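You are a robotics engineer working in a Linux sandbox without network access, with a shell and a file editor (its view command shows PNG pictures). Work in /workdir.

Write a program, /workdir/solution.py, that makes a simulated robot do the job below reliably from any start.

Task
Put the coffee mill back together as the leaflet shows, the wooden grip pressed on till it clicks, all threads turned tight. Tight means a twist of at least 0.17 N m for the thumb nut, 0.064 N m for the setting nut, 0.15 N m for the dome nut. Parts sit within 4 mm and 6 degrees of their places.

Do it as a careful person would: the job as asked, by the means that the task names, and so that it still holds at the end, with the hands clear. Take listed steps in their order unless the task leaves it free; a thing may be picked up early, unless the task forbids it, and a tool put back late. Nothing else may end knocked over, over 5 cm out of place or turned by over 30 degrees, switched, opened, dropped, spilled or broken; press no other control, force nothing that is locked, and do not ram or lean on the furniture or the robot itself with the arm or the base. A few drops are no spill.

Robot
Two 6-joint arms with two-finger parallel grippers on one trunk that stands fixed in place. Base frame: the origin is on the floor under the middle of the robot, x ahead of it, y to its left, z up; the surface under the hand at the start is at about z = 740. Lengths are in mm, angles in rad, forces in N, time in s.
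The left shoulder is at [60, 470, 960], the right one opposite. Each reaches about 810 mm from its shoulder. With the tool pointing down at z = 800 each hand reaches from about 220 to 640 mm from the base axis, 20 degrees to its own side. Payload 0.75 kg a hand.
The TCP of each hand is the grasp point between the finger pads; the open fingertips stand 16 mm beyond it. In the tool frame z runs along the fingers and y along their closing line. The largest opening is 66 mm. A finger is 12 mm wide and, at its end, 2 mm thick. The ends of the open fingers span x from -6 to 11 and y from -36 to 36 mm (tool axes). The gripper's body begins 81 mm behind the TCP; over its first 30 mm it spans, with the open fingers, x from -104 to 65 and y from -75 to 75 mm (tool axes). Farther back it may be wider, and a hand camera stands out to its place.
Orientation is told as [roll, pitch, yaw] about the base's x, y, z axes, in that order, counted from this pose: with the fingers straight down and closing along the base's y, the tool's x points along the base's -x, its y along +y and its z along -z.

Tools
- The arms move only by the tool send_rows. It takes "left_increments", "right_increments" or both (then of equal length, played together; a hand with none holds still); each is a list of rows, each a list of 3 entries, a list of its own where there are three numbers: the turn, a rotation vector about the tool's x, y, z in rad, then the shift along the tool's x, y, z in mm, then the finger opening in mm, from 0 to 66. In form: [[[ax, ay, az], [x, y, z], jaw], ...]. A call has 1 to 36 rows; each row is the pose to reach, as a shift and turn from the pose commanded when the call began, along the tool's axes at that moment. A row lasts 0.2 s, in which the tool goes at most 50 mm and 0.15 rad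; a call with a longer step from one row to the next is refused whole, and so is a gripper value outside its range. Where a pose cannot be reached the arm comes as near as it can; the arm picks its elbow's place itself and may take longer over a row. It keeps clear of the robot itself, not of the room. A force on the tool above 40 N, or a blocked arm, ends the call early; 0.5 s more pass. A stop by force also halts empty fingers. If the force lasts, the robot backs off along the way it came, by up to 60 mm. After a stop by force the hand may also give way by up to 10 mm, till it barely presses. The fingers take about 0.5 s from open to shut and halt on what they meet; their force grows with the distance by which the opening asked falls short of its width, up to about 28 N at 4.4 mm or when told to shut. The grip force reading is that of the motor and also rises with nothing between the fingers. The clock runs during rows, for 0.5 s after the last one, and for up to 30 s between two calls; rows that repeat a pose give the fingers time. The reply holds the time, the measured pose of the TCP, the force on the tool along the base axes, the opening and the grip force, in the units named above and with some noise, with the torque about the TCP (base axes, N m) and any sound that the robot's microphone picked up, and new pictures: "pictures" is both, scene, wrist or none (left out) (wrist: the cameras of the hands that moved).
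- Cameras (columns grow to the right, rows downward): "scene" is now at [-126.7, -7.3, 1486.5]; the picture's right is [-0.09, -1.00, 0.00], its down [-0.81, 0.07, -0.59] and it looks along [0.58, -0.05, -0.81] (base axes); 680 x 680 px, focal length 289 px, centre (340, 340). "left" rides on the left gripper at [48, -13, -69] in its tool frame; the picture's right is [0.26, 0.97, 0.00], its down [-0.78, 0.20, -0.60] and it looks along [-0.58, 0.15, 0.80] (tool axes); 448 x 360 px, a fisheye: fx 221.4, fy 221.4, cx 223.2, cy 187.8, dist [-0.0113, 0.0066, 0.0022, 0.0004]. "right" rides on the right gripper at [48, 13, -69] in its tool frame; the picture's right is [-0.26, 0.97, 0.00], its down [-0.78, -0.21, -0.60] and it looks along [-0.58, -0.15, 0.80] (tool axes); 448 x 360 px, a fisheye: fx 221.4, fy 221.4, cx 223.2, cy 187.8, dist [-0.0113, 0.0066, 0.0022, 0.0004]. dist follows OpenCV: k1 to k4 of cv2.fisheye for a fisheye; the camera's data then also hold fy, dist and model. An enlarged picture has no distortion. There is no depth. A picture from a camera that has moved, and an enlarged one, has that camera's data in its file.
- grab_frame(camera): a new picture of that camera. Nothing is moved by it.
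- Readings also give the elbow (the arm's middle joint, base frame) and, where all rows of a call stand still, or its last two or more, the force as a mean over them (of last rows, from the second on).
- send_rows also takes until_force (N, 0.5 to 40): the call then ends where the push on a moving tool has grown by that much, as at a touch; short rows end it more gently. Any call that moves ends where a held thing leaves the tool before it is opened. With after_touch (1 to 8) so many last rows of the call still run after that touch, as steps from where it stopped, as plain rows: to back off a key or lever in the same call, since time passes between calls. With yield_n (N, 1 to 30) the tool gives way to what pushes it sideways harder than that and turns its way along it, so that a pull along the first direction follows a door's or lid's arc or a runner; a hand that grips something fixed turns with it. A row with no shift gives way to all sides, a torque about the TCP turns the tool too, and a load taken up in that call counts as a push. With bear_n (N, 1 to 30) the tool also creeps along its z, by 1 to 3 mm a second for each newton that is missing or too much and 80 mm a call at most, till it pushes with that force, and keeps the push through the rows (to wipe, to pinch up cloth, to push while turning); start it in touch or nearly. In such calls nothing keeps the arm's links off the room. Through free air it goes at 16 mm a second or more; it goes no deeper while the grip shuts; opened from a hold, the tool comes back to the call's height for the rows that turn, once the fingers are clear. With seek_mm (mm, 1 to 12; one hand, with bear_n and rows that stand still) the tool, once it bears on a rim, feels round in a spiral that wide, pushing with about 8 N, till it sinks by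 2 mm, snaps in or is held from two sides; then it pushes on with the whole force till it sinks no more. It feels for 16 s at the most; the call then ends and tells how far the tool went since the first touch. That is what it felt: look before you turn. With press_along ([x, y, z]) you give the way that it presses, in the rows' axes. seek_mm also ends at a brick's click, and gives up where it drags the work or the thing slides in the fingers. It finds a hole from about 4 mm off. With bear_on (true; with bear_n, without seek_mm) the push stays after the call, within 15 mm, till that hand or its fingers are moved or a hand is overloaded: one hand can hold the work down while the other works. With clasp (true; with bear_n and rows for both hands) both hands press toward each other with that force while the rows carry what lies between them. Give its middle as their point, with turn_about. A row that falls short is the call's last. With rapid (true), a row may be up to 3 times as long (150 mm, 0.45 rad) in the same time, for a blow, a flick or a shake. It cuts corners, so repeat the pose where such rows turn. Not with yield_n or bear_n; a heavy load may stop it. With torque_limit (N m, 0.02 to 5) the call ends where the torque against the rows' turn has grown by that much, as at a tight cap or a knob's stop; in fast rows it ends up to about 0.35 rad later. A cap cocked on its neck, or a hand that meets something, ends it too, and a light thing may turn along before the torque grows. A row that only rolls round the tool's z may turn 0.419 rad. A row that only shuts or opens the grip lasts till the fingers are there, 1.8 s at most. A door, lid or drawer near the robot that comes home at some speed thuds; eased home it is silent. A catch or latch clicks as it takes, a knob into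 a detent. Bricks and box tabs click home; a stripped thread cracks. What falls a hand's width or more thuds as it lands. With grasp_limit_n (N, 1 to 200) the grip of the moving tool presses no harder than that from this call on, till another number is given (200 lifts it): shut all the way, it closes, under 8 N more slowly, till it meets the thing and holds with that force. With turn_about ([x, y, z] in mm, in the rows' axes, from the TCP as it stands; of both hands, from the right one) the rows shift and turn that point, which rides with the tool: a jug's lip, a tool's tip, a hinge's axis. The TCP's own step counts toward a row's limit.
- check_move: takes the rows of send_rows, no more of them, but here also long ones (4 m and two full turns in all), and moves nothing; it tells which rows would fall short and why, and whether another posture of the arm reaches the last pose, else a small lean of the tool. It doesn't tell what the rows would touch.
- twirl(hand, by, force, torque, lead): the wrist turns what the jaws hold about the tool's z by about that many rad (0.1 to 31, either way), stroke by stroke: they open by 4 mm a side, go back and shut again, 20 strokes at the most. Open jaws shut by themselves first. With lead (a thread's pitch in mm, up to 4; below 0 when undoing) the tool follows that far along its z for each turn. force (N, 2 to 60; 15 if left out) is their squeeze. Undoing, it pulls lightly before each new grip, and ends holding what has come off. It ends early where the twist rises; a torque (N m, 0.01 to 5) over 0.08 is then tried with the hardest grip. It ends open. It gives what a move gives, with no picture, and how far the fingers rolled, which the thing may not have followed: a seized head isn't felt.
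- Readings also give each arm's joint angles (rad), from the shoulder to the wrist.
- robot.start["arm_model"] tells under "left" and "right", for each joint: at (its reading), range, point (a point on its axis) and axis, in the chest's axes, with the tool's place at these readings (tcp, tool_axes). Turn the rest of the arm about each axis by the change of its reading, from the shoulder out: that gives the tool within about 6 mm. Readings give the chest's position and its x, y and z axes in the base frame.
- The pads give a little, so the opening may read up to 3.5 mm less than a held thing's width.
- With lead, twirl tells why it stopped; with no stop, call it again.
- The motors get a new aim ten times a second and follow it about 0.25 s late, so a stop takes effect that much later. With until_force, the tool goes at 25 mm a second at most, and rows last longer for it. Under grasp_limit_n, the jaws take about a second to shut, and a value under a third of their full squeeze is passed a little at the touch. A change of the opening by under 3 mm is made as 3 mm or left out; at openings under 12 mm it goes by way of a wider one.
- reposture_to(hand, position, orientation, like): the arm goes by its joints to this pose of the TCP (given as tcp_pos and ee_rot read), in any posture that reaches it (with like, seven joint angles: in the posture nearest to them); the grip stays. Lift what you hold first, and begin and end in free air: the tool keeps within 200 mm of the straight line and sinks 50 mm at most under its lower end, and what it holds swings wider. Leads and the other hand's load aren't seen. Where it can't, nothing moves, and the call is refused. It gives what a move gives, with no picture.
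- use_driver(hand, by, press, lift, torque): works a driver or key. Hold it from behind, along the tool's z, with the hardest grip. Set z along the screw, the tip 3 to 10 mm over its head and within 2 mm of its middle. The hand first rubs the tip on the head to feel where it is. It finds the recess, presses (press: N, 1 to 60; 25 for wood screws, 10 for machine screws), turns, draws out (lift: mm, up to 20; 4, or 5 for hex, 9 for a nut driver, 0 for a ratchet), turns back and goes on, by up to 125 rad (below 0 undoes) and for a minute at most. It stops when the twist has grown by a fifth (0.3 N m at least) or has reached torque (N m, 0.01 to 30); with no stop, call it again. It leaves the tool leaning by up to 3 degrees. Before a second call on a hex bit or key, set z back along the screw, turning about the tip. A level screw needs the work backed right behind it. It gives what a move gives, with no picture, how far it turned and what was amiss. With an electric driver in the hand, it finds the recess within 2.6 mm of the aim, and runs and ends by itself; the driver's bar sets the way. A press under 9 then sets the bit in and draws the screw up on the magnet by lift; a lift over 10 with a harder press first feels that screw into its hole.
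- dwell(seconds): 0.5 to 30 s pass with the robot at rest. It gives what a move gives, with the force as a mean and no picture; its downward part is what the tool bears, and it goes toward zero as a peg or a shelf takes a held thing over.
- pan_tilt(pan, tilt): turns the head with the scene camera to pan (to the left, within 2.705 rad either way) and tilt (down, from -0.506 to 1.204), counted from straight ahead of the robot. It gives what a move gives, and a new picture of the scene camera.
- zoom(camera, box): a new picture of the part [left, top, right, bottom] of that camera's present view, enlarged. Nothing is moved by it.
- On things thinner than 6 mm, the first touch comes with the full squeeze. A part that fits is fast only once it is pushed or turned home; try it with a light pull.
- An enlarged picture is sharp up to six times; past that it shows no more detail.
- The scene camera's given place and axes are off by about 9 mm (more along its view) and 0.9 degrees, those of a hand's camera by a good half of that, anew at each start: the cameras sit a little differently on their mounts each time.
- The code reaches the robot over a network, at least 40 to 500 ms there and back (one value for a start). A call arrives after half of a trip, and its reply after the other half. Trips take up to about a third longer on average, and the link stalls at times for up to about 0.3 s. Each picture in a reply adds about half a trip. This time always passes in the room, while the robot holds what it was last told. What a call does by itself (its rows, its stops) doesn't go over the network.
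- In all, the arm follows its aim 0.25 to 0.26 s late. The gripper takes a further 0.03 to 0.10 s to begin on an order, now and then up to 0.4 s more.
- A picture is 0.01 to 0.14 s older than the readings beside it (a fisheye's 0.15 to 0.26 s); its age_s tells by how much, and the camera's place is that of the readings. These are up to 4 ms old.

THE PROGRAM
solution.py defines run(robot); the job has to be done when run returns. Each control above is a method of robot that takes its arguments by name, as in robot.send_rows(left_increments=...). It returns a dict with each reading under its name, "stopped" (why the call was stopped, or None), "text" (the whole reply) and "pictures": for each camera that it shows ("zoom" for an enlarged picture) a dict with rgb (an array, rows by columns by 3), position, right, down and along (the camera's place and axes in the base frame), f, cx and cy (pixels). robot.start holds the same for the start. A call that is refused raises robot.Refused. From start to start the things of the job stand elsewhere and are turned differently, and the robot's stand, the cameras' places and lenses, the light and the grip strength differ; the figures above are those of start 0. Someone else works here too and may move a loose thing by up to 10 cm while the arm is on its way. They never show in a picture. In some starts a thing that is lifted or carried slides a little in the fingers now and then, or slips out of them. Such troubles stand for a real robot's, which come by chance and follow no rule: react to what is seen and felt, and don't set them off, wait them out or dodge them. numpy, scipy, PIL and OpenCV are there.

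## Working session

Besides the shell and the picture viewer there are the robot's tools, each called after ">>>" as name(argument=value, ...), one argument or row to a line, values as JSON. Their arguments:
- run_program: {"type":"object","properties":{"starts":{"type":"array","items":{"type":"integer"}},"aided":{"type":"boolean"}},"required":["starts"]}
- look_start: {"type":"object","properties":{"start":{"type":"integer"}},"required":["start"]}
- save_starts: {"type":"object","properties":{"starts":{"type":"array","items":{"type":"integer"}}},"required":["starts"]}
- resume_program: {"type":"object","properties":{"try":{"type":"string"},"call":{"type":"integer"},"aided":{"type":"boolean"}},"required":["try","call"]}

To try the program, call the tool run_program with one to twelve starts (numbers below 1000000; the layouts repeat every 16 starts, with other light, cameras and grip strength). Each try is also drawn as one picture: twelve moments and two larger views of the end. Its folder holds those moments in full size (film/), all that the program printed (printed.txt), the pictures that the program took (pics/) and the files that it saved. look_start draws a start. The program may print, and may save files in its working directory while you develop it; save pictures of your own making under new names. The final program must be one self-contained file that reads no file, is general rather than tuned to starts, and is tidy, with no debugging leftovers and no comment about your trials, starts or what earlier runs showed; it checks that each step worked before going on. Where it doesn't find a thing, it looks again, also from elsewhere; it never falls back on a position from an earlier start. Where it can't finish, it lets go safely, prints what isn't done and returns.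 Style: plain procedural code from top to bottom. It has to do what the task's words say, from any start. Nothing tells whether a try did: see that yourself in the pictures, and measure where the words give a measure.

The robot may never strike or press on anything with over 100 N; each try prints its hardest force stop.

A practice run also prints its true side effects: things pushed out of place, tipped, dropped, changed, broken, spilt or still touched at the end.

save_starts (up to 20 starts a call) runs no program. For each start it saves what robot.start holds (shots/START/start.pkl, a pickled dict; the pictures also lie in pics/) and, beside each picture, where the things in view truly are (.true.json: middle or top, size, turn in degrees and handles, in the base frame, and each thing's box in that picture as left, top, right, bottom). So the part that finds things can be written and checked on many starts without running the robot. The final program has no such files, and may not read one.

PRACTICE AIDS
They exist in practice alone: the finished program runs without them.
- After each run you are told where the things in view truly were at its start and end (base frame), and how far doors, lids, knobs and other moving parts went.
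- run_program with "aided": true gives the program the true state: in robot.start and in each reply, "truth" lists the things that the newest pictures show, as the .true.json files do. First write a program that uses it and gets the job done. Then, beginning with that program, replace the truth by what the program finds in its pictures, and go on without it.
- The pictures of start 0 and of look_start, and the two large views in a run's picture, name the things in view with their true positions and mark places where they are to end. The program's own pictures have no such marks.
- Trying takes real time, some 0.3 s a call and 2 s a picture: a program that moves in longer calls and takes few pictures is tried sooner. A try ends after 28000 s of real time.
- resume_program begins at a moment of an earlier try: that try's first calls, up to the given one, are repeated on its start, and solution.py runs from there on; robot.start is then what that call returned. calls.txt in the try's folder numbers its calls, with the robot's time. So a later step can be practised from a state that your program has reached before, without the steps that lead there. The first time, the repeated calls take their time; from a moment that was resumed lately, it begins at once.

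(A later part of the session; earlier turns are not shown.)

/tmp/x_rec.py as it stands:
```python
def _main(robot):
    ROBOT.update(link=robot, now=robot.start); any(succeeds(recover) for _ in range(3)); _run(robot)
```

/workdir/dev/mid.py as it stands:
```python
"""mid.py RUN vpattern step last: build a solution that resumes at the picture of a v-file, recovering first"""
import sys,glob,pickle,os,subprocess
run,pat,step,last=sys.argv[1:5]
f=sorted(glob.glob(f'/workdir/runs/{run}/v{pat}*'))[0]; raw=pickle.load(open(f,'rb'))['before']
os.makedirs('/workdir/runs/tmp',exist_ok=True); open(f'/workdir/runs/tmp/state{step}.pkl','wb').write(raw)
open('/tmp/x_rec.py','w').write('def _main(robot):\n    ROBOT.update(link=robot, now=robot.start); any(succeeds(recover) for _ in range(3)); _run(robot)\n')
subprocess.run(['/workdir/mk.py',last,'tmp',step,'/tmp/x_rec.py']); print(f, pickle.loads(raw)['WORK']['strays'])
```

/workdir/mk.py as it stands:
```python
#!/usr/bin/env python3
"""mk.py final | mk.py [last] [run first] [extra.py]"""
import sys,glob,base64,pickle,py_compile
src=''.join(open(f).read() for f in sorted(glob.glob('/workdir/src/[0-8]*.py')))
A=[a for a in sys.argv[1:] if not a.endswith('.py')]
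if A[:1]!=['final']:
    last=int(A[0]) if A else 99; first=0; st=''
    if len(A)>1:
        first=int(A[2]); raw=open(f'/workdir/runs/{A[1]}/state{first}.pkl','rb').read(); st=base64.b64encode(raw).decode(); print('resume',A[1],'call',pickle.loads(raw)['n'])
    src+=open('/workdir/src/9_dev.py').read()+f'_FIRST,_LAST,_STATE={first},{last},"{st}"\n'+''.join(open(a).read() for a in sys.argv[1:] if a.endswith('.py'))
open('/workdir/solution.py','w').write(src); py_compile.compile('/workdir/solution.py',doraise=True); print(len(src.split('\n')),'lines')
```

```bash
cd /workdir && grep -v '^     [xyzF] ' runs/076_start14/log.txt | cut -c1-200 | head -24; python3 dev/mid.py 072_start7 0181 2 2
```

```text
[221 512s] ======== step 2 top board cpu 1
[221 512s] put_aside board
[223 533s] locate left True 0.92/141 moved [-0.6 -0.4  0.8] board [268.7  10.7 872.4] y-87 ERR[-2.4  0.8  2. ] dy0.2 t14.4/14
[231 541s] glide True -1.2 at0 [-0.1  0.2  0.7] end [-0.1  0.2  0.7  1.7]
[233 547s] take left board [268.2  52.9 890.7] az3/t-0 miss [  4.9   0.7  -1.2  -1.1 -14.1   0.2] w 40.1
[235 550s] load 0.82/98 [-0.7 -0.5  0.6  0.   8.2  0.1] board [267.3  12.9 911. ] y-87 ERR[-2.1  0.9  1.6] dy-0.2 t8.5/9
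[245 565s] glide False 1 
[245 565s] let_go [355.6 221.9 758.7] az-60/t8 w 40.1
[252 582s] EXAMINE True board [320.9 202.6 740.5] y-150 ERR[-3.1  2.6  0.2] dy0.3 t0.0/0 | 0:199+203 0:203+197 0:203+197 0:197+203 0:174+169
[254 592s] mill [ 3.   6.7  3.  -0.2  0.2  3.5] cas 0.72/500
[254 592s]    . case [267.9   9.1 743. ] y93 ERR[-2.8 -0.7  3. ] dy-0.4 t0.3/0
[255 592s] mill [ 0.6  0.7 -0.3  0.3 -0.2  0.1] cas 0.70/898
[255 592s]    . case [268.5   9.8 742.7] y93 ERR[-2.5 -0.3  2.7] dy-0.4 t0.1/0
[257 596s] locate left True 0.97/151 moved [-1.  -0.1  0.4] board [319.9 202.5 740.9] y-150 ERR[-4.1  2.5  0.6] dy0.2 t0.0/0
[264 604s] glide True -1.2 at0 [-1.6  1.9  0.9] end [-1.6  1.9  0.9  1.7]
[267 606s] take left board [286.2 179.7 758.2] az-60/t0 miss [-0.6  0.6  0.2  0.1 -0.4  0. ] w 40.1
[270 614s] load 0.91/83 [-0.9 -0.2 -1.5  0.   0.4 -0.1] board [271.3   8.9 916. ] y-87 ERR[-1.7  0.9  2.7] dy-0.3 t0.2/0
[285 628s] glide True 4 at0 [ 0.3 -0.1  0.3] end [-0.3  1.  -5.6  0. ]
[313 650s] glide True 56.0 at0 [  0.1   0.2 -32.2] end [ -0.1   0.5 -57.7   0.9]
[313 650s] let_go [271.  -30.6 844.6] az2/t0 w 40.1
[317 656s] mill [-0.5  0.4 -1.3 -0.2  0.1  0. ] cas 0.86/75 boa 0.90/276
[317 656s]    . case [268.   10.2 741.4] y93 ERR[-2.9  0.4  1.4] dy0.7 t0.1/0
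[317 656s]    . board [268.7   9.9 826. ] y-88 ERR[-2.3  0.9  0.7] dy0.1 t0.2/0
resume tmp call 181
2403 lines
/workdir/runs/072_start7/v0181_loc_board.pkl set()
```

>>> resume_program(
  try="072_start7",
  call=181,
  aided=true,
)

```text
start 7: the program ran to its end; ended at 632 s after 104 calls; force stops 0; side effects: none; picture: runs/077_start7/film.png
truly, at the start (base frame, mm): mill case middle [647.0, -65.0, 812.0], turned -94.0 degrees; grounds tray middle [426.0, -20.0, 757.0], turned -82.0 degrees; top board middle [679.0, 136.0, 754.0], turned -60.0 degrees; burr ring middle [541.0, -180.0, 752.0], turned -93.0 degrees; burr spindle middle [586.0, -254.0, 797.0], turned -100.0 degrees; red hopper middle [672.0, -222.0, 756.0], turned -74.0 degrees; iron bridge middle [459.0, -195.0, 753.0], turned -81.0 degrees; white spacer middle [536.0, 55.0, 746.0], turned -104.0 degrees; mill crank middle [406.0, -202.0, 761.0], turned -81.0 degrees; brass collar middle [546.0, -251.0, 744.0], turned -87.0 degrees; thumb nut middle [565.0, 256.0, 746.0], turned -85.0 degrees; thumb nut middle [328.0, 146.0, 746.0], turned -54.0 degrees; setting nut middle [557.0, 146.0, 745.0], turned -108.0 degrees; dome nut middle [551.0, -338.0, 749.0], turned -80.0 degrees; wooden grip middle [704.0, -336.0, 759.0], turned -85.0 degrees; bridge rest middle [433.0, -199.0, 745.0], turned -81.0 degrees
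truly, at the end (base frame, mm): mill case middle [263.0, 4.0, 812.0], turned 3.0 degrees; grounds tray middle [473.0, -61.0, 757.0], turned -90.0 degrees; top board middle [262.0, 5.0, 829.0], turned 3.0 degrees; burr ring middle [541.0, -195.0, 752.0], turned -102.0 degrees; burr spindle middle [586.0, -254.0, 797.0], turned -100.0 degrees; red hopper middle [672.0, -222.0, 756.0], turned -74.0 degrees; iron bridge middle [459.0, -195.0, 753.0], turned -81.0 degrees; white spacer middle [536.0, 55.0, 746.0], turned -104.0 degrees; mill crank middle [406.0, -202.0, 761.0], turned -81.0 degrees; thumb nut middle [565.0, 256.0, 746.0], turned -85.0 degrees; thumb nut middle [328.0, 146.0, 746.0], turned -54.0 degrees; setting nut middle [557.0, 146.0, 745.0], turned -108.0 degrees; dome nut middle [551.0, -338.0, 749.0], turned -80.0 degrees; wooden grip middle [704.0, -336.0, 759.0], turned -85.0 degrees; bridge rest middle [433.0, -199.0, 745.0], turned -81.0 degrees
The mill is together.
calls 285 cpu 15 MB 153
```

```bash
cd /workdir && grep -v '^     [xyzF] ' runs/077_start7/log.txt | cut -c1-200 | head -24
```

```text
[188 432s] ======== step 2 top board cpu 1
[188 432s] put_aside board
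[190 456s] locate left True 0.83/146 moved [-0.9  0.1 -2.5] board [266.6   2.9 870.2] y-88 ERR[ 3.5  0.6 -1.3] dy2.2 t17.3/17
[199 470s] glide True -1.2 at0 [-0.1 -0.1 -0.8] end [-0.1 -0.1 -0.8  0.8]
[201 478s] take left board [269.   45.6 889.3] az1/t-0 miss [  4.6  -2.5  -8.7  -9.7 -13.9  -0.4] w 40.0
[203 481s] load 0.87/97 [-1.9 -0.  -0.3 -0.7 13.6  0.1] board [266.6   4.5 909.9] y-89 ERR[ 3.5 -0.5 -1.5] dy-0.0 t14.1/14
[213 506s] glide False 1 
[213 506s] let_go [482.5 101.8 758.6] az-90/t14 w 40.0
[220 528s] EXAMINE True board [439.9  97.9 740.5] y-180 ERR[ 4.9 -0.1  0.2] dy0.0 t0.0/0 | 0:208+189 0:208+189 0:189+208 0:189+208 0:172+161
[222 536s] mill [ 5.5  3.9 -2.6  0.4 -0.7  1.2] cas 0.71/468
[222 536s]    . case [269.5   4.2 738.5] y93 ERR[ 5.7  0.7 -1.4] dy0.2 t0.8/0
[223 536s] mill [ 0.1  0.2  0.7  0.2 -0.   0.1] cas 0.60/851
[223 536s]    . case [269.7   4.4 739.2] y93 ERR[ 5.8  0.7 -0.7] dy0.3 t0.9/0
[225 544s] locate left True 0.91/147 moved [-0.2  1.4 -0. ] board [439.6  99.3 740.5] y180 ERR[4.6 1.3 0.2] dy-0.0 t0.0/0
[232 555s] glide True -1.2 at0 [-1.   0.8  0.5] end [-1.   0.8  0.5  1.7]
[236 560s] take left board [442.8  56.8 756.1] az0/t0 miss [-1.2 -1.3  1.9  0.3 -0.3 -0. ] w 40.0
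[239 570s] load 0.81/79 [-1.4  0.6 -2.5 -0.4 -0.1  0.1] board [270.7   2.5 914.2] y93 ERR[ 4.6 -0.5 -1.1] dy0.2 t0.5/1
[255 592s] glide True 4 at0 [0.1 0.1 0.6] end [ 0.1  0.3 -5.2  1.1]
[281 624s] glide True 56.0 at0 [  0.1  -0.2 -30. ] end [ -0.    0.6 -57.2   3. ]
[281 624s] let_go [227.    1.4 840.5] az-87/t-0 w 40.0
[285 631s] mill [-1.9 -0.2 -0.2 -0.3  0.9 -0.5] cas 0.82/100 boa 0.73/265
[285 631s]    . case [267.7   4.2 739. ] y93 ERR[ 5.  -0.2 -0.9] dy-0.2 t0.4/0
[285 631s]    . board [267.9   4.7 824. ] y93 ERR[ 5.9 -0.3 -1.3] dy0.0 t0.5/0
```

```bash
cd /workdir && ls && wc -l src/*.py && awk 'length>120{print FILENAME": "FNR}' src/*.py; cat mk.py
```

```text
__pycache__
backup
dev
mk.py
mkx.sh
pics
runs
shots
solution.py
src
start0
   209 src/1_shapes.py
   208 src/2_vision.py
   259 src/3_find.py
   279 src/4_arm.py
   244 src/5_plan.py
   329 src/6_look.py
   168 src/7_handle.py
   524 src/8_job.py
   179 src/9_dev.py
  2399 total
src/9_dev.py: 6
src/9_dev.py: 15
src/9_dev.py: 21
src/9_dev.py: 26
src/9_dev.py: 27
src/9_dev.py: 28
src/9_dev.py: 37
src/9_dev.py: 39
src/9_dev.py: 40
src/9_dev.py: 43
src/9_dev.py: 44
src/9_dev.py: 55
src/9_dev.py: 64
src/9_dev.py: 66
src/9_dev.py: 76
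src/9_dev.py: 77
src/9_dev.py: 79
src/9_dev.py: 80
src/9_dev.py: 85
src/9_dev.py: 88
src/9_dev.py: 91
src/9_dev.py: 95
src/9_dev.py: 102
src/9_dev.py: 108
src/9_dev.py: 114
src/9_dev.py: 115
src/9_dev.py: 119
src/9_dev.py: 125
src/9_dev.py: 128
src/9_dev.py: 131
src/9_dev.py: 141
src/9_dev.py: 158
src/9_dev.py: 166
src/9_dev.py: 173
#!/usr/bin/env python3
"""mk.py final | mk.py [last] [run first] [extra.py]"""
import sys,glob,base64,pickle,py_compile
src=''.join(open(f).read() for f in sorted(glob.glob('/workdir/src/[0-8]*.py')))
A=[a for a in sys.argv[1:] if not a.endswith('.py')]
if A[:1]!=['final']:
    last=int(A[0]) if A else 99; first=0; st=''
    if len(A)>1:
        first=int(A[2]); raw=open(f'/workdir/runs/{A[1]}/state{first}.pkl','rb').read(); st=base64.b64encode(raw).decode(); print('resume',A[1],'call',pickle.loads(raw)['n'])
    src+=open('/workdir/src/9_dev.py').read()+f'_FIRST,_LAST,_STATE={first},{last},"{st}"\n'+''.join(open(a).read() for a in sys.argv[1:] if a.endswith('.py'))
open('/workdir/solution.py','w').write(src); py_compile.compile('/workdir/solution.py',doraise=True); print(len(src.split('\n')),'lines')
```

```bash
cd /workdir && diff -r src backup/src_l | head -300
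```

```text
diff -r src/3_find.py backup/src_l/3_find.py
88,89c88,89
<     if kind in SYMMETRY:  # turned further than in a fall, the case and the board would look much the same again
<         return span(min(reach, {'case': 88, 'board': 44}.get(kind, 180 / SYMMETRY[kind])), 4)
---
>     if kind in SYMMETRY:  # from above the case's front looks like its back, but a fall never turns it that far
>         return span(min(reach, 88 if kind == 'case' else 180 / SYMMETRY[kind]), 4)
127,132d126
< def taken(name, pose, reach=10):
<     """Whether another part is known to be at that very place."""
<     others = [other for other in SEATS if other != name and other in THINGS]
<     return any(norm(middle_of(other) - middle_of(name, pose)) < reach for other in others)
< 
< 
157c151,153
<         if len(inside) and not taken(name, trial['pose']):
---
>         taken = any(norm(middle_of(other) - middle_of(name, trial['pose'])) < 10 for other in SEATS
>                     if other != name and other in THINGS)
>         if len(inside) and not taken:
198,199d193
<     if name == 'board':  # only its two small holes show a quarter turn
<         fits += [{**thing, **match(view, name, thing['pose'] @ flat(yaw=90), *np.zeros((2, 1, 3)))} for thing in fits]
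216,257d209
< 
< 
< def without_mill(view):
<     """The view with the mill's own edges blotted out."""
<     rest = np.ones(view['dx'].shape, np.float32)
<     for points, _ in outline(view, [part(name, PLAY['case']) for name in BUILT], 1):
<         rest[tuple(pixel(view, points).round().astype(int).T[::-1])] = 0
<     rest = cv2.erode(rest, np.ones((7, 7)))
<     return dict(view, dx=rest * view['dx'], dy=rest * view['dy'], blur=None)
< 
< 
< def perches(view, name):
<     """The poses on the mill, lying or leaning any way, in which a part best matches a picture from afar."""
<     kind, middle = kind_of(name), THINGS['case'][:3, 3] + [0, 0, 105]
<     shifts = grid(span(90, 2), span(90, 2), span(35 * (size_of(name) > 60), 35))
<     leans = np.radians(grid(span(48, 8), span(48, 8), span(10 * (kind in SYMMETRY), 5)))
<     poses = [pose for roll in (0, *ROLLS[kind]) for pose in stances(name, roll)]
<     poses += [frame(axes=turn([x, y, 0]) @ turn([0, 0, z])) for x, y, z in leans]
<     hits = []
<     for pose in flat(yaw=yaw_of(THINGS[name])) @ poses:
<         pose = frame(middle - middle_of(name, pose)) @ pose
<         points, ways = outline(view, [part(name, (1, 1, 1, 0, 0, 0), pose)], 8)[0]
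<         scores = agreement(view, points, ways, shifts, blur=2.2)
<         for _ in range(1 if kind in SYMMETRY else 3):
<             best = shifts[scores.argmax()]
<             hits.append((scores.max() * len(points) ** .5, frame(eye(view)[:3, :3] @ best) @ pose))
<             scores[norm((shifts - best)[:, :2], axis=1) < 10] = -1
<     return [pose for _, pose in sorted(hits, key=lambda hit: -hit[0])[:80]]
< 
< 
< def triangulate(views, name, pose):
<     """Fits a part to all the pictures, from a pose that suits the first but may be too near or too far."""
<     sight, spread = unit(middle_of(name, pose) - eye(views[0])[:3, 3]), (3, 3, 3, 4, 4, 4)
<     thing = part(name, spread, pose)
<     fit(views[:1], [thing], (4, 3))
<     shifts = grid(span(3, 1), span(3, 1), span(80, 1)) @ [(1, 0, 0), (0, 1, 0), sight]
<     scores = sum(agreement(view, *outline(view, [thing], 8)[0], shifts @ eye(view)[:3, :3], blur=2.2)
<                  for view in views[1:])
<     thing = part(name, spread, frame(shifts[scores.argmax()]) @ thing['pose'])
<     views = [dict(view, rig=piece(view['rig']['pose'], spread=(1.5, 1.5, 1.5, .1, .1, .1))) for view in views]
<     fit(views, [thing, *bystanders(thing['pose'][:3, 3], name)], (6, 4, 3, 2))
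<     return thing
diff -r src/6_look.py backup/src_l/6_look.py
19,25d18
< def mill_view(reach):
<     """An enlarged picture of the mill and what is within some reach of it, with the hands out of the way."""
<     park(*ARMS)
<     at = pixel(SCENE['view'], apply(inv(eye(SCENE['view'])), THINGS['case'][:3, 3] + [0, 0, 110]))
<     return scene_view(*at - 43 - reach / 3, *at + 43 + reach / 3)
< 
< 
192,205d184
< def lies_on_mill(name):
<     """Looks whether a part that was last near the mill has come to lie on that."""
<     middle = THINGS['case'][:3, 3] + [0, 0, 105]
<     if name in BUILT or norm((middle_of(name) - middle)[:2]) > 85 + size_of(name) / 2:
<         return False
<     views = [mill_view(80)] + [hand_view(hand, middle, 85 + size_of(name) / 2) for hand in hover_over(middle, 150)]
<     fits = [triangulate(views, name, pose) for pose in perches(without_mill(views[0]), name)]
<     fits = [thing for thing in fits if thing['score'] > .75 and evidence(thing) > 40
<             and middle_of(name, thing['pose'])[2] > TABLE + 40 and not taken(name, thing['pose'], 5)]
<     if fits:
<         THINGS[name] = max(fits, key=evidence)['pose']
<     return bool(fits)
< 
< 
208,209d186
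<     if lies_on_mill(name):
<         return
313,314c290,293
<     loose = [name for name in BUILT if name == 'crank']
<     pieces = locate_mill(mill_view(reach), loose, grid([0], [0], span(4, 2)), all_round(120), reach)
---
>     park(*ARMS)
>     at = pixel(SCENE['view'], apply(inv(eye(SCENE['view'])), THINGS['case'][:3, 3] + [0, 0, 110]))
>     view, loose = scene_view(*at - 43 - reach / 3, *at + 43 + reach / 3), [name for name in BUILT if name == 'crank']
>     pieces = locate_mill(view, loose, grid([0], [0], span(4, 2)), all_round(120), reach)
diff -r src/7_handle.py backup/src_l/7_handle.py
26,29d25
<     *aside, above = (inv(seat_of(name)) @ THINGS[name])[:3, 3]
<     if name in ('board', 'bridge') and norm(aside) < 25 and above > 0 and tilt_of(THINGS[name]) < 25:
<         level = raised(aligned(THINGS[name]), 2)
<         move_exactly(hand, level @ arm['grip'], 4)  # cocked on the studs, it would lift the case along
diff -r src/8_job.py backup/src_l/8_job.py
106c106
<     for x, y in BESIDE[:1] + (BESIDE[:1] if name == 'board' else offsets):
---
>     for x, y in BESIDE[:1] + offsets:
134c134
< def sits_in_place(hand, name, good=.5):
---
> def sits_in_place(hand, name):
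138d137
<     before = dict(THINGS)
143c142
<         if seen['score'] > good and lowest - 2 < (inv(seat_of(name)) @ seen['pose'])[2, 3] < highest + 2:
---
>         if seen['score'] > .5 and lowest - 2 < (inv(seat_of(name)) @ seen['pose'])[2, 3] < highest + 2:
149d147
<     THINGS.update(before)
177,180d174
<     if in_the_way('board', THINGS['board']):
<         put_aside('board', seat_of('board'), ANY_TILT)
<     if norm((THINGS['case'] - WORK['spot'])[:2, 3]) > 25:
<         bring_case()
185d178
<     WORK['strays'].add('case')
188d180
<     WORK['strays'].remove('case')
417c409
<     for _ in range(20):
---
>     for _ in range(10):
478c470
<     seat, good = seat_of(name)[:3, 3], .5 if name == 'crank' else .72
---
>     seat = seat_of(name)[:3, 3]
480c472
<     return near and any(sits_in_place(hand, name, good) for hand in hover_over(seat, max(80, size_of(name))))
---
>     return near and any(sits_in_place(hand, name) for hand in hover_over(seat, 80))
diff -r src/9_dev.py backup/src_l/9_dev.py
69,81d68
< @_wrap('triangulate')
< def _(old, views, name, pose):
<     r = old(views, name, pose); _D['T'].append(r); _D['V'] = views; return r
< @_wrap('lies_on_mill')
< def _(old, name):
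<     _D['T'] = []; st = _state(); r = old(name)
<     if _D['T']:
<         L = sorted(_D['T'], key=lambda t: -evidence(t)); L = [t for i, t in enumerate(L) if all(norm(middle_of(name, t['pose']) - middle_of(name, u['pose'])) > 4 for u in L[:i])][:3]
<         _p('ONMILL', r, _err(name), '|', '; '.join(f"{middle_of(name, t['pose']).round()} t{tilt_of(t['pose']):.0f} {t['score']:.2f}/{t['seen']}" for t in L))
<         names = {id(FINGERS[s]): s for s in FINGERS}
<         keep = [dict({k: v[k] for k in ('rgb', 'f', 'centre', 'dist', 'size', 'mount')}, rig=v['rig']['pose'], screens=[(names[id(s)], o) for s, o in v['screens']]) for v in _D['V']]
<         _pickle.dump(dict(name=name, views=keep, truth=_D['truth'], state=st, found=THINGS[name] if r else None), open(f"m{_D['n']:04d}_{name.replace(' ', '')}.pkl", 'wb'))
<     return r
```

```bash
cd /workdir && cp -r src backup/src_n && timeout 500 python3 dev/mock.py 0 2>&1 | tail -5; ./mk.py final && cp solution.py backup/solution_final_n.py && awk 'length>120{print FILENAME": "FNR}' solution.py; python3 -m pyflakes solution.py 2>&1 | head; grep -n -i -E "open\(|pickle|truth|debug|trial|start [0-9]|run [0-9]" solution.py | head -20
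```

```text
== 0 thumb:l:az-4/t-12>az-30/t-12@340,240,-45 case:r:az-1/t35>az-266/t35@262,48,94 board:l:az-18/t35>az-86/t35 tray:r:az15/t35>az-266/t35@265,-2,94 ring:r:az27/t-0>az49/t-0 spindle:r:az32/t12>az64/t12 hopper:r:az-67/t-0>az49/t-0 bridge:r:az82/t12>az4/t12 thumb:l:az-30/t0>az-41/t-0 thumb 2:l:az-24/t-0>az-41/t0 spacer:l:az-28/t-0>az-71/t0 setting:l:az-37/t-0>az-50/t-0 crank:r:az82/t-12>az-176/t-12 collar:r:az9/t12>az64/t12 dome:r:az-2/t24>az45/t24@460,40,68 dome:l:az-45/t-0>az-213/t0 grip:r:az54/t-0>az58/t-0
   sim 1329s calls 626 cpu 17
2221 lines
python3.13: No module named pyflakes
562:            trial = part(name, (1, 1, 0, 0, 0, 0), frame(middle) @ pose)
563:            scores = agreement(view, *outline(dict(view, screens=()), [trial], 3, False)[0],
571:        trial = part(name, loose_spread(name, pose, 3, 0), pose)
572:        fit([view], [trial, *bystanders(pose[:3, 3], name)], (3, 2))
573:        inside = tints(view)[cv2.erode(silhouette(view, [trial]), None) > 0]
574:        if len(inside) and not taken(name, trial['pose']):
576:            results.append((trial['score'] - max(0, off_colour - .1), trial['pose']))
```

```bash
cd /workdir && grep -n -w "trial" src/[1-8]*.py | head -20; grep -n -w "guess" src/3_find.py | head; sed -n 125,160p src/3_find.py; head -30 solution.py
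```

```text
src/3_find.py:145:            trial = part(name, (1, 1, 0, 0, 0, 0), frame(middle) @ pose)
src/3_find.py:146:            scores = agreement(view, *outline(dict(view, screens=()), [trial], 3, False)[0],
src/3_find.py:154:        trial = part(name, loose_spread(name, pose, 3, 0), pose)
src/3_find.py:155:        fit([view], [trial, *bystanders(pose[:3, 3], name)], (3, 2))
src/3_find.py:156:        inside = tints(view)[cv2.erode(silhouette(view, [trial]), None) > 0]
src/3_find.py:157:        if len(inside) and not taken(name, trial['pose']):
src/3_find.py:159:            results.append((trial['score'] - max(0, off_colour - .1), trial['pose']))


def taken(name, pose, reach=10):
    """Whether another part is known to be at that very place."""
    others = [other for other in SEATS if other != name and other in THINGS]
    return any(norm(middle_of(other) - middle_of(name, pose)) < reach for other in others)


def search(views, name, poses, around=(465, -80), reach=(260, 480), decoys=()):
    """Looks for a part in any of the poses all over an area. Gives a score from 0 to 1 and the best pose."""
    kind = kind_of(name)
    step = 3 if np.ptp(DOTS[kind][:, 0]) > 60 else 2
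    area = grid(around[0] + span(reach[0], step), around[1] + span(reach[1], step), [0])
    for decoy in decoys:
        area = area[norm(area[:, :2] - decoy[:2], axis=1) > 18]
    hits = []
    for view in views:
        places = likely_places(view, name, poses[0], area)
        for pose in poses if len(places) else ():
            middle = np.median(places[::7], 0)
            trial = part(name, (1, 1, 0, 0, 0, 0), frame(middle) @ pose)
            scores = agreement(view, *outline(dict(view, screens=()), [trial], 3, False)[0],
                               (places - middle) @ eye(view)[:3, :3])
            for _ in range(3):
                best = scores.argmax()
                hits.append((scores[best], frame(places[best]) @ pose, view))
                scores[norm(places - places[best], axis=1) < 6] = -1
    results = [(0, None)]
    for _, pose, view in sorted(hits, key=lambda hit: -hit[0])[:5]:
        trial = part(name, loose_spread(name, pose, 3, 0), pose)
        fit([view], [trial, *bystanders(pose[:3, 3], name)], (3, 2))
        inside = tints(view)[cv2.erode(silhouette(view, [trial]), None) > 0]
        if len(inside) and not taken(name, trial['pose']):
            off_colour = norm(np.median(inside, 0) - tint_of(name, pose))
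            results.append((trial['score'] - max(0, off_colour - .1), trial['pose']))
    return max(results, key=lambda result: result[0])
"""Puts the coffee mill together as its leaflet shows.

The parts are found by fitting the edges of their shapes to the pictures. The same fits tell how the cameras sit and
how far the joints are off their readings. Lengths are in mm; a pose is a 4 x 4 matrix in the base frame.
"""
import cv2
import numpy as np
from numpy.linalg import inv, norm
from scipy import sparse
from scipy.optimize import least_squares
from scipy.spatial import ConvexHull, cKDTree
from scipy.spatial.transform import Rotation

TABLE = 740.0


# ---------------------------------------------------------------- poses

def turn(vector):
    return cv2.Rodrigues(np.array(vector, float))[0]


def frame(place=(0, 0, 0), axes=np.eye(3)):
    pose = np.eye(4)
    pose[:3, :3] = axes
    pose[:3, 3] = place
    return pose


def flat(x=0, y=0, z=0, yaw=0):
```

```bash
cd /workdir && sed -i 's/\btrial\b/guess/g' src/3_find.py && rm -rf backup/src_n && cp -r src backup/src_n && ./mk.py final && cp solution.py backup/solution_final_n.py && grep -c -w trial solution.py; tail -75 solution.py
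```

```text
2221 lines
0
    home = 42 < set_jaw('right', 0) < 44.5 or 'snap' in ROBOT['now']['text']
    leave_crank()
    if not home:
        raise Mishap('the grip did not click')


def get_ready():
    for hand in ARMS:
        anchor(hand)
    calibrate(find_all())


STEPS = [('finding the parts', get_ready), ('case', bring_case), ('top board', add_board), ('tray', add_tray),
         ('shutting the tray', shut_tray), ('burr ring', add, 'ring'), ('spindle', add, 'spindle'),
         ('hopper', add, 'hopper'), ('bridge', add, 'bridge'), ('first thumb nut', add, 'thumb'),
         ('running it down', run_down, 'thumb', 8), ('second thumb nut', add, 'thumb 2'),
         ('running it down', run_down, 'thumb 2', 8), ('tightening the thumb nuts', tighten_thumb_nuts),
         ('spacer', add, 'spacer'), ('setting nut', add, 'setting'), ('running it down', run_down, 'setting', 10),
         ('tightening the setting nut', tighten_setting_nut), ('crank', add, 'crank'),
         ('collar', add, 'collar'), ('dome nut', add, 'dome'), ('running it down', run_down, 'dome', 7),
         ('tightening the dome nut', tighten_dome), ('wooden grip', add_grip),
         ('pressing the grip on', click_grip_home), ('clearing the hands', park, *ARMS)]


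def fell_into_place(name):
    """Whether a part that was lost over the mill just as it was due has come to sit where it belongs."""
    if name != next(key for key in SEATS if key not in BUILT) or kind_of(name) not in ENTRIES:
        return False
    seat, good = seat_of(name)[:3, 3], .5 if name == 'crank' else .72
    near = norm((THINGS[name][:3, 3] - seat)[:2]) < 40
    return near and any(sits_in_place(hand, name, good) for hand in hover_over(seat, max(80, size_of(name))))


def recover():
    """After a mishap, empties and parks both hands and finds the mill and the parts that went astray."""
    for hand, arm in ARMS.items():
        if lost_load(hand):
            last = tool(hand) @ inv(arm['grip'])
            THINGS[arm['held']] = flat(*last[:2, 3], TABLE, yaw_of(last))
            WORK['strays'].add(arm['held'])
            arm['held'] = None
        if arm['barring']:
            leave_crank()
        press(hand, 0)
        if arm['held']:
            set_down(hand, arm['origin'])
        set_jaw(hand, max(arm['jaw'], reading(hand, 'width') + 9, 30))
    park(*ARMS)
    for hand in ARMS:
        anchor(hand)
    if 'board' in BUILT and not succeeds(survey):
        survey(120)
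    for name in sorted(WORK['strays']):
        if not fell_into_place(name):
            find_again(name)
            WORK['strays'].remove(name)


def attempt(step, arguments):
    """Tries a step a few times, and tells whether it was done. Either way the hands end empty."""
    for _ in range(6):
        if succeeds(step, *arguments):
            return True
        if not any(succeeds(recover) for _ in range(3)):
            break
    return False


def run(robot):
    ROBOT.update(link=robot, now=robot.start)
    for number, (_, step, *arguments) in enumerate(STEPS):
        if not attempt(step, arguments):
            print('Not done: ' + ', '.join(title for title, *_ in STEPS[number:]) + '.')
            return
    print('The mill is together.')
```

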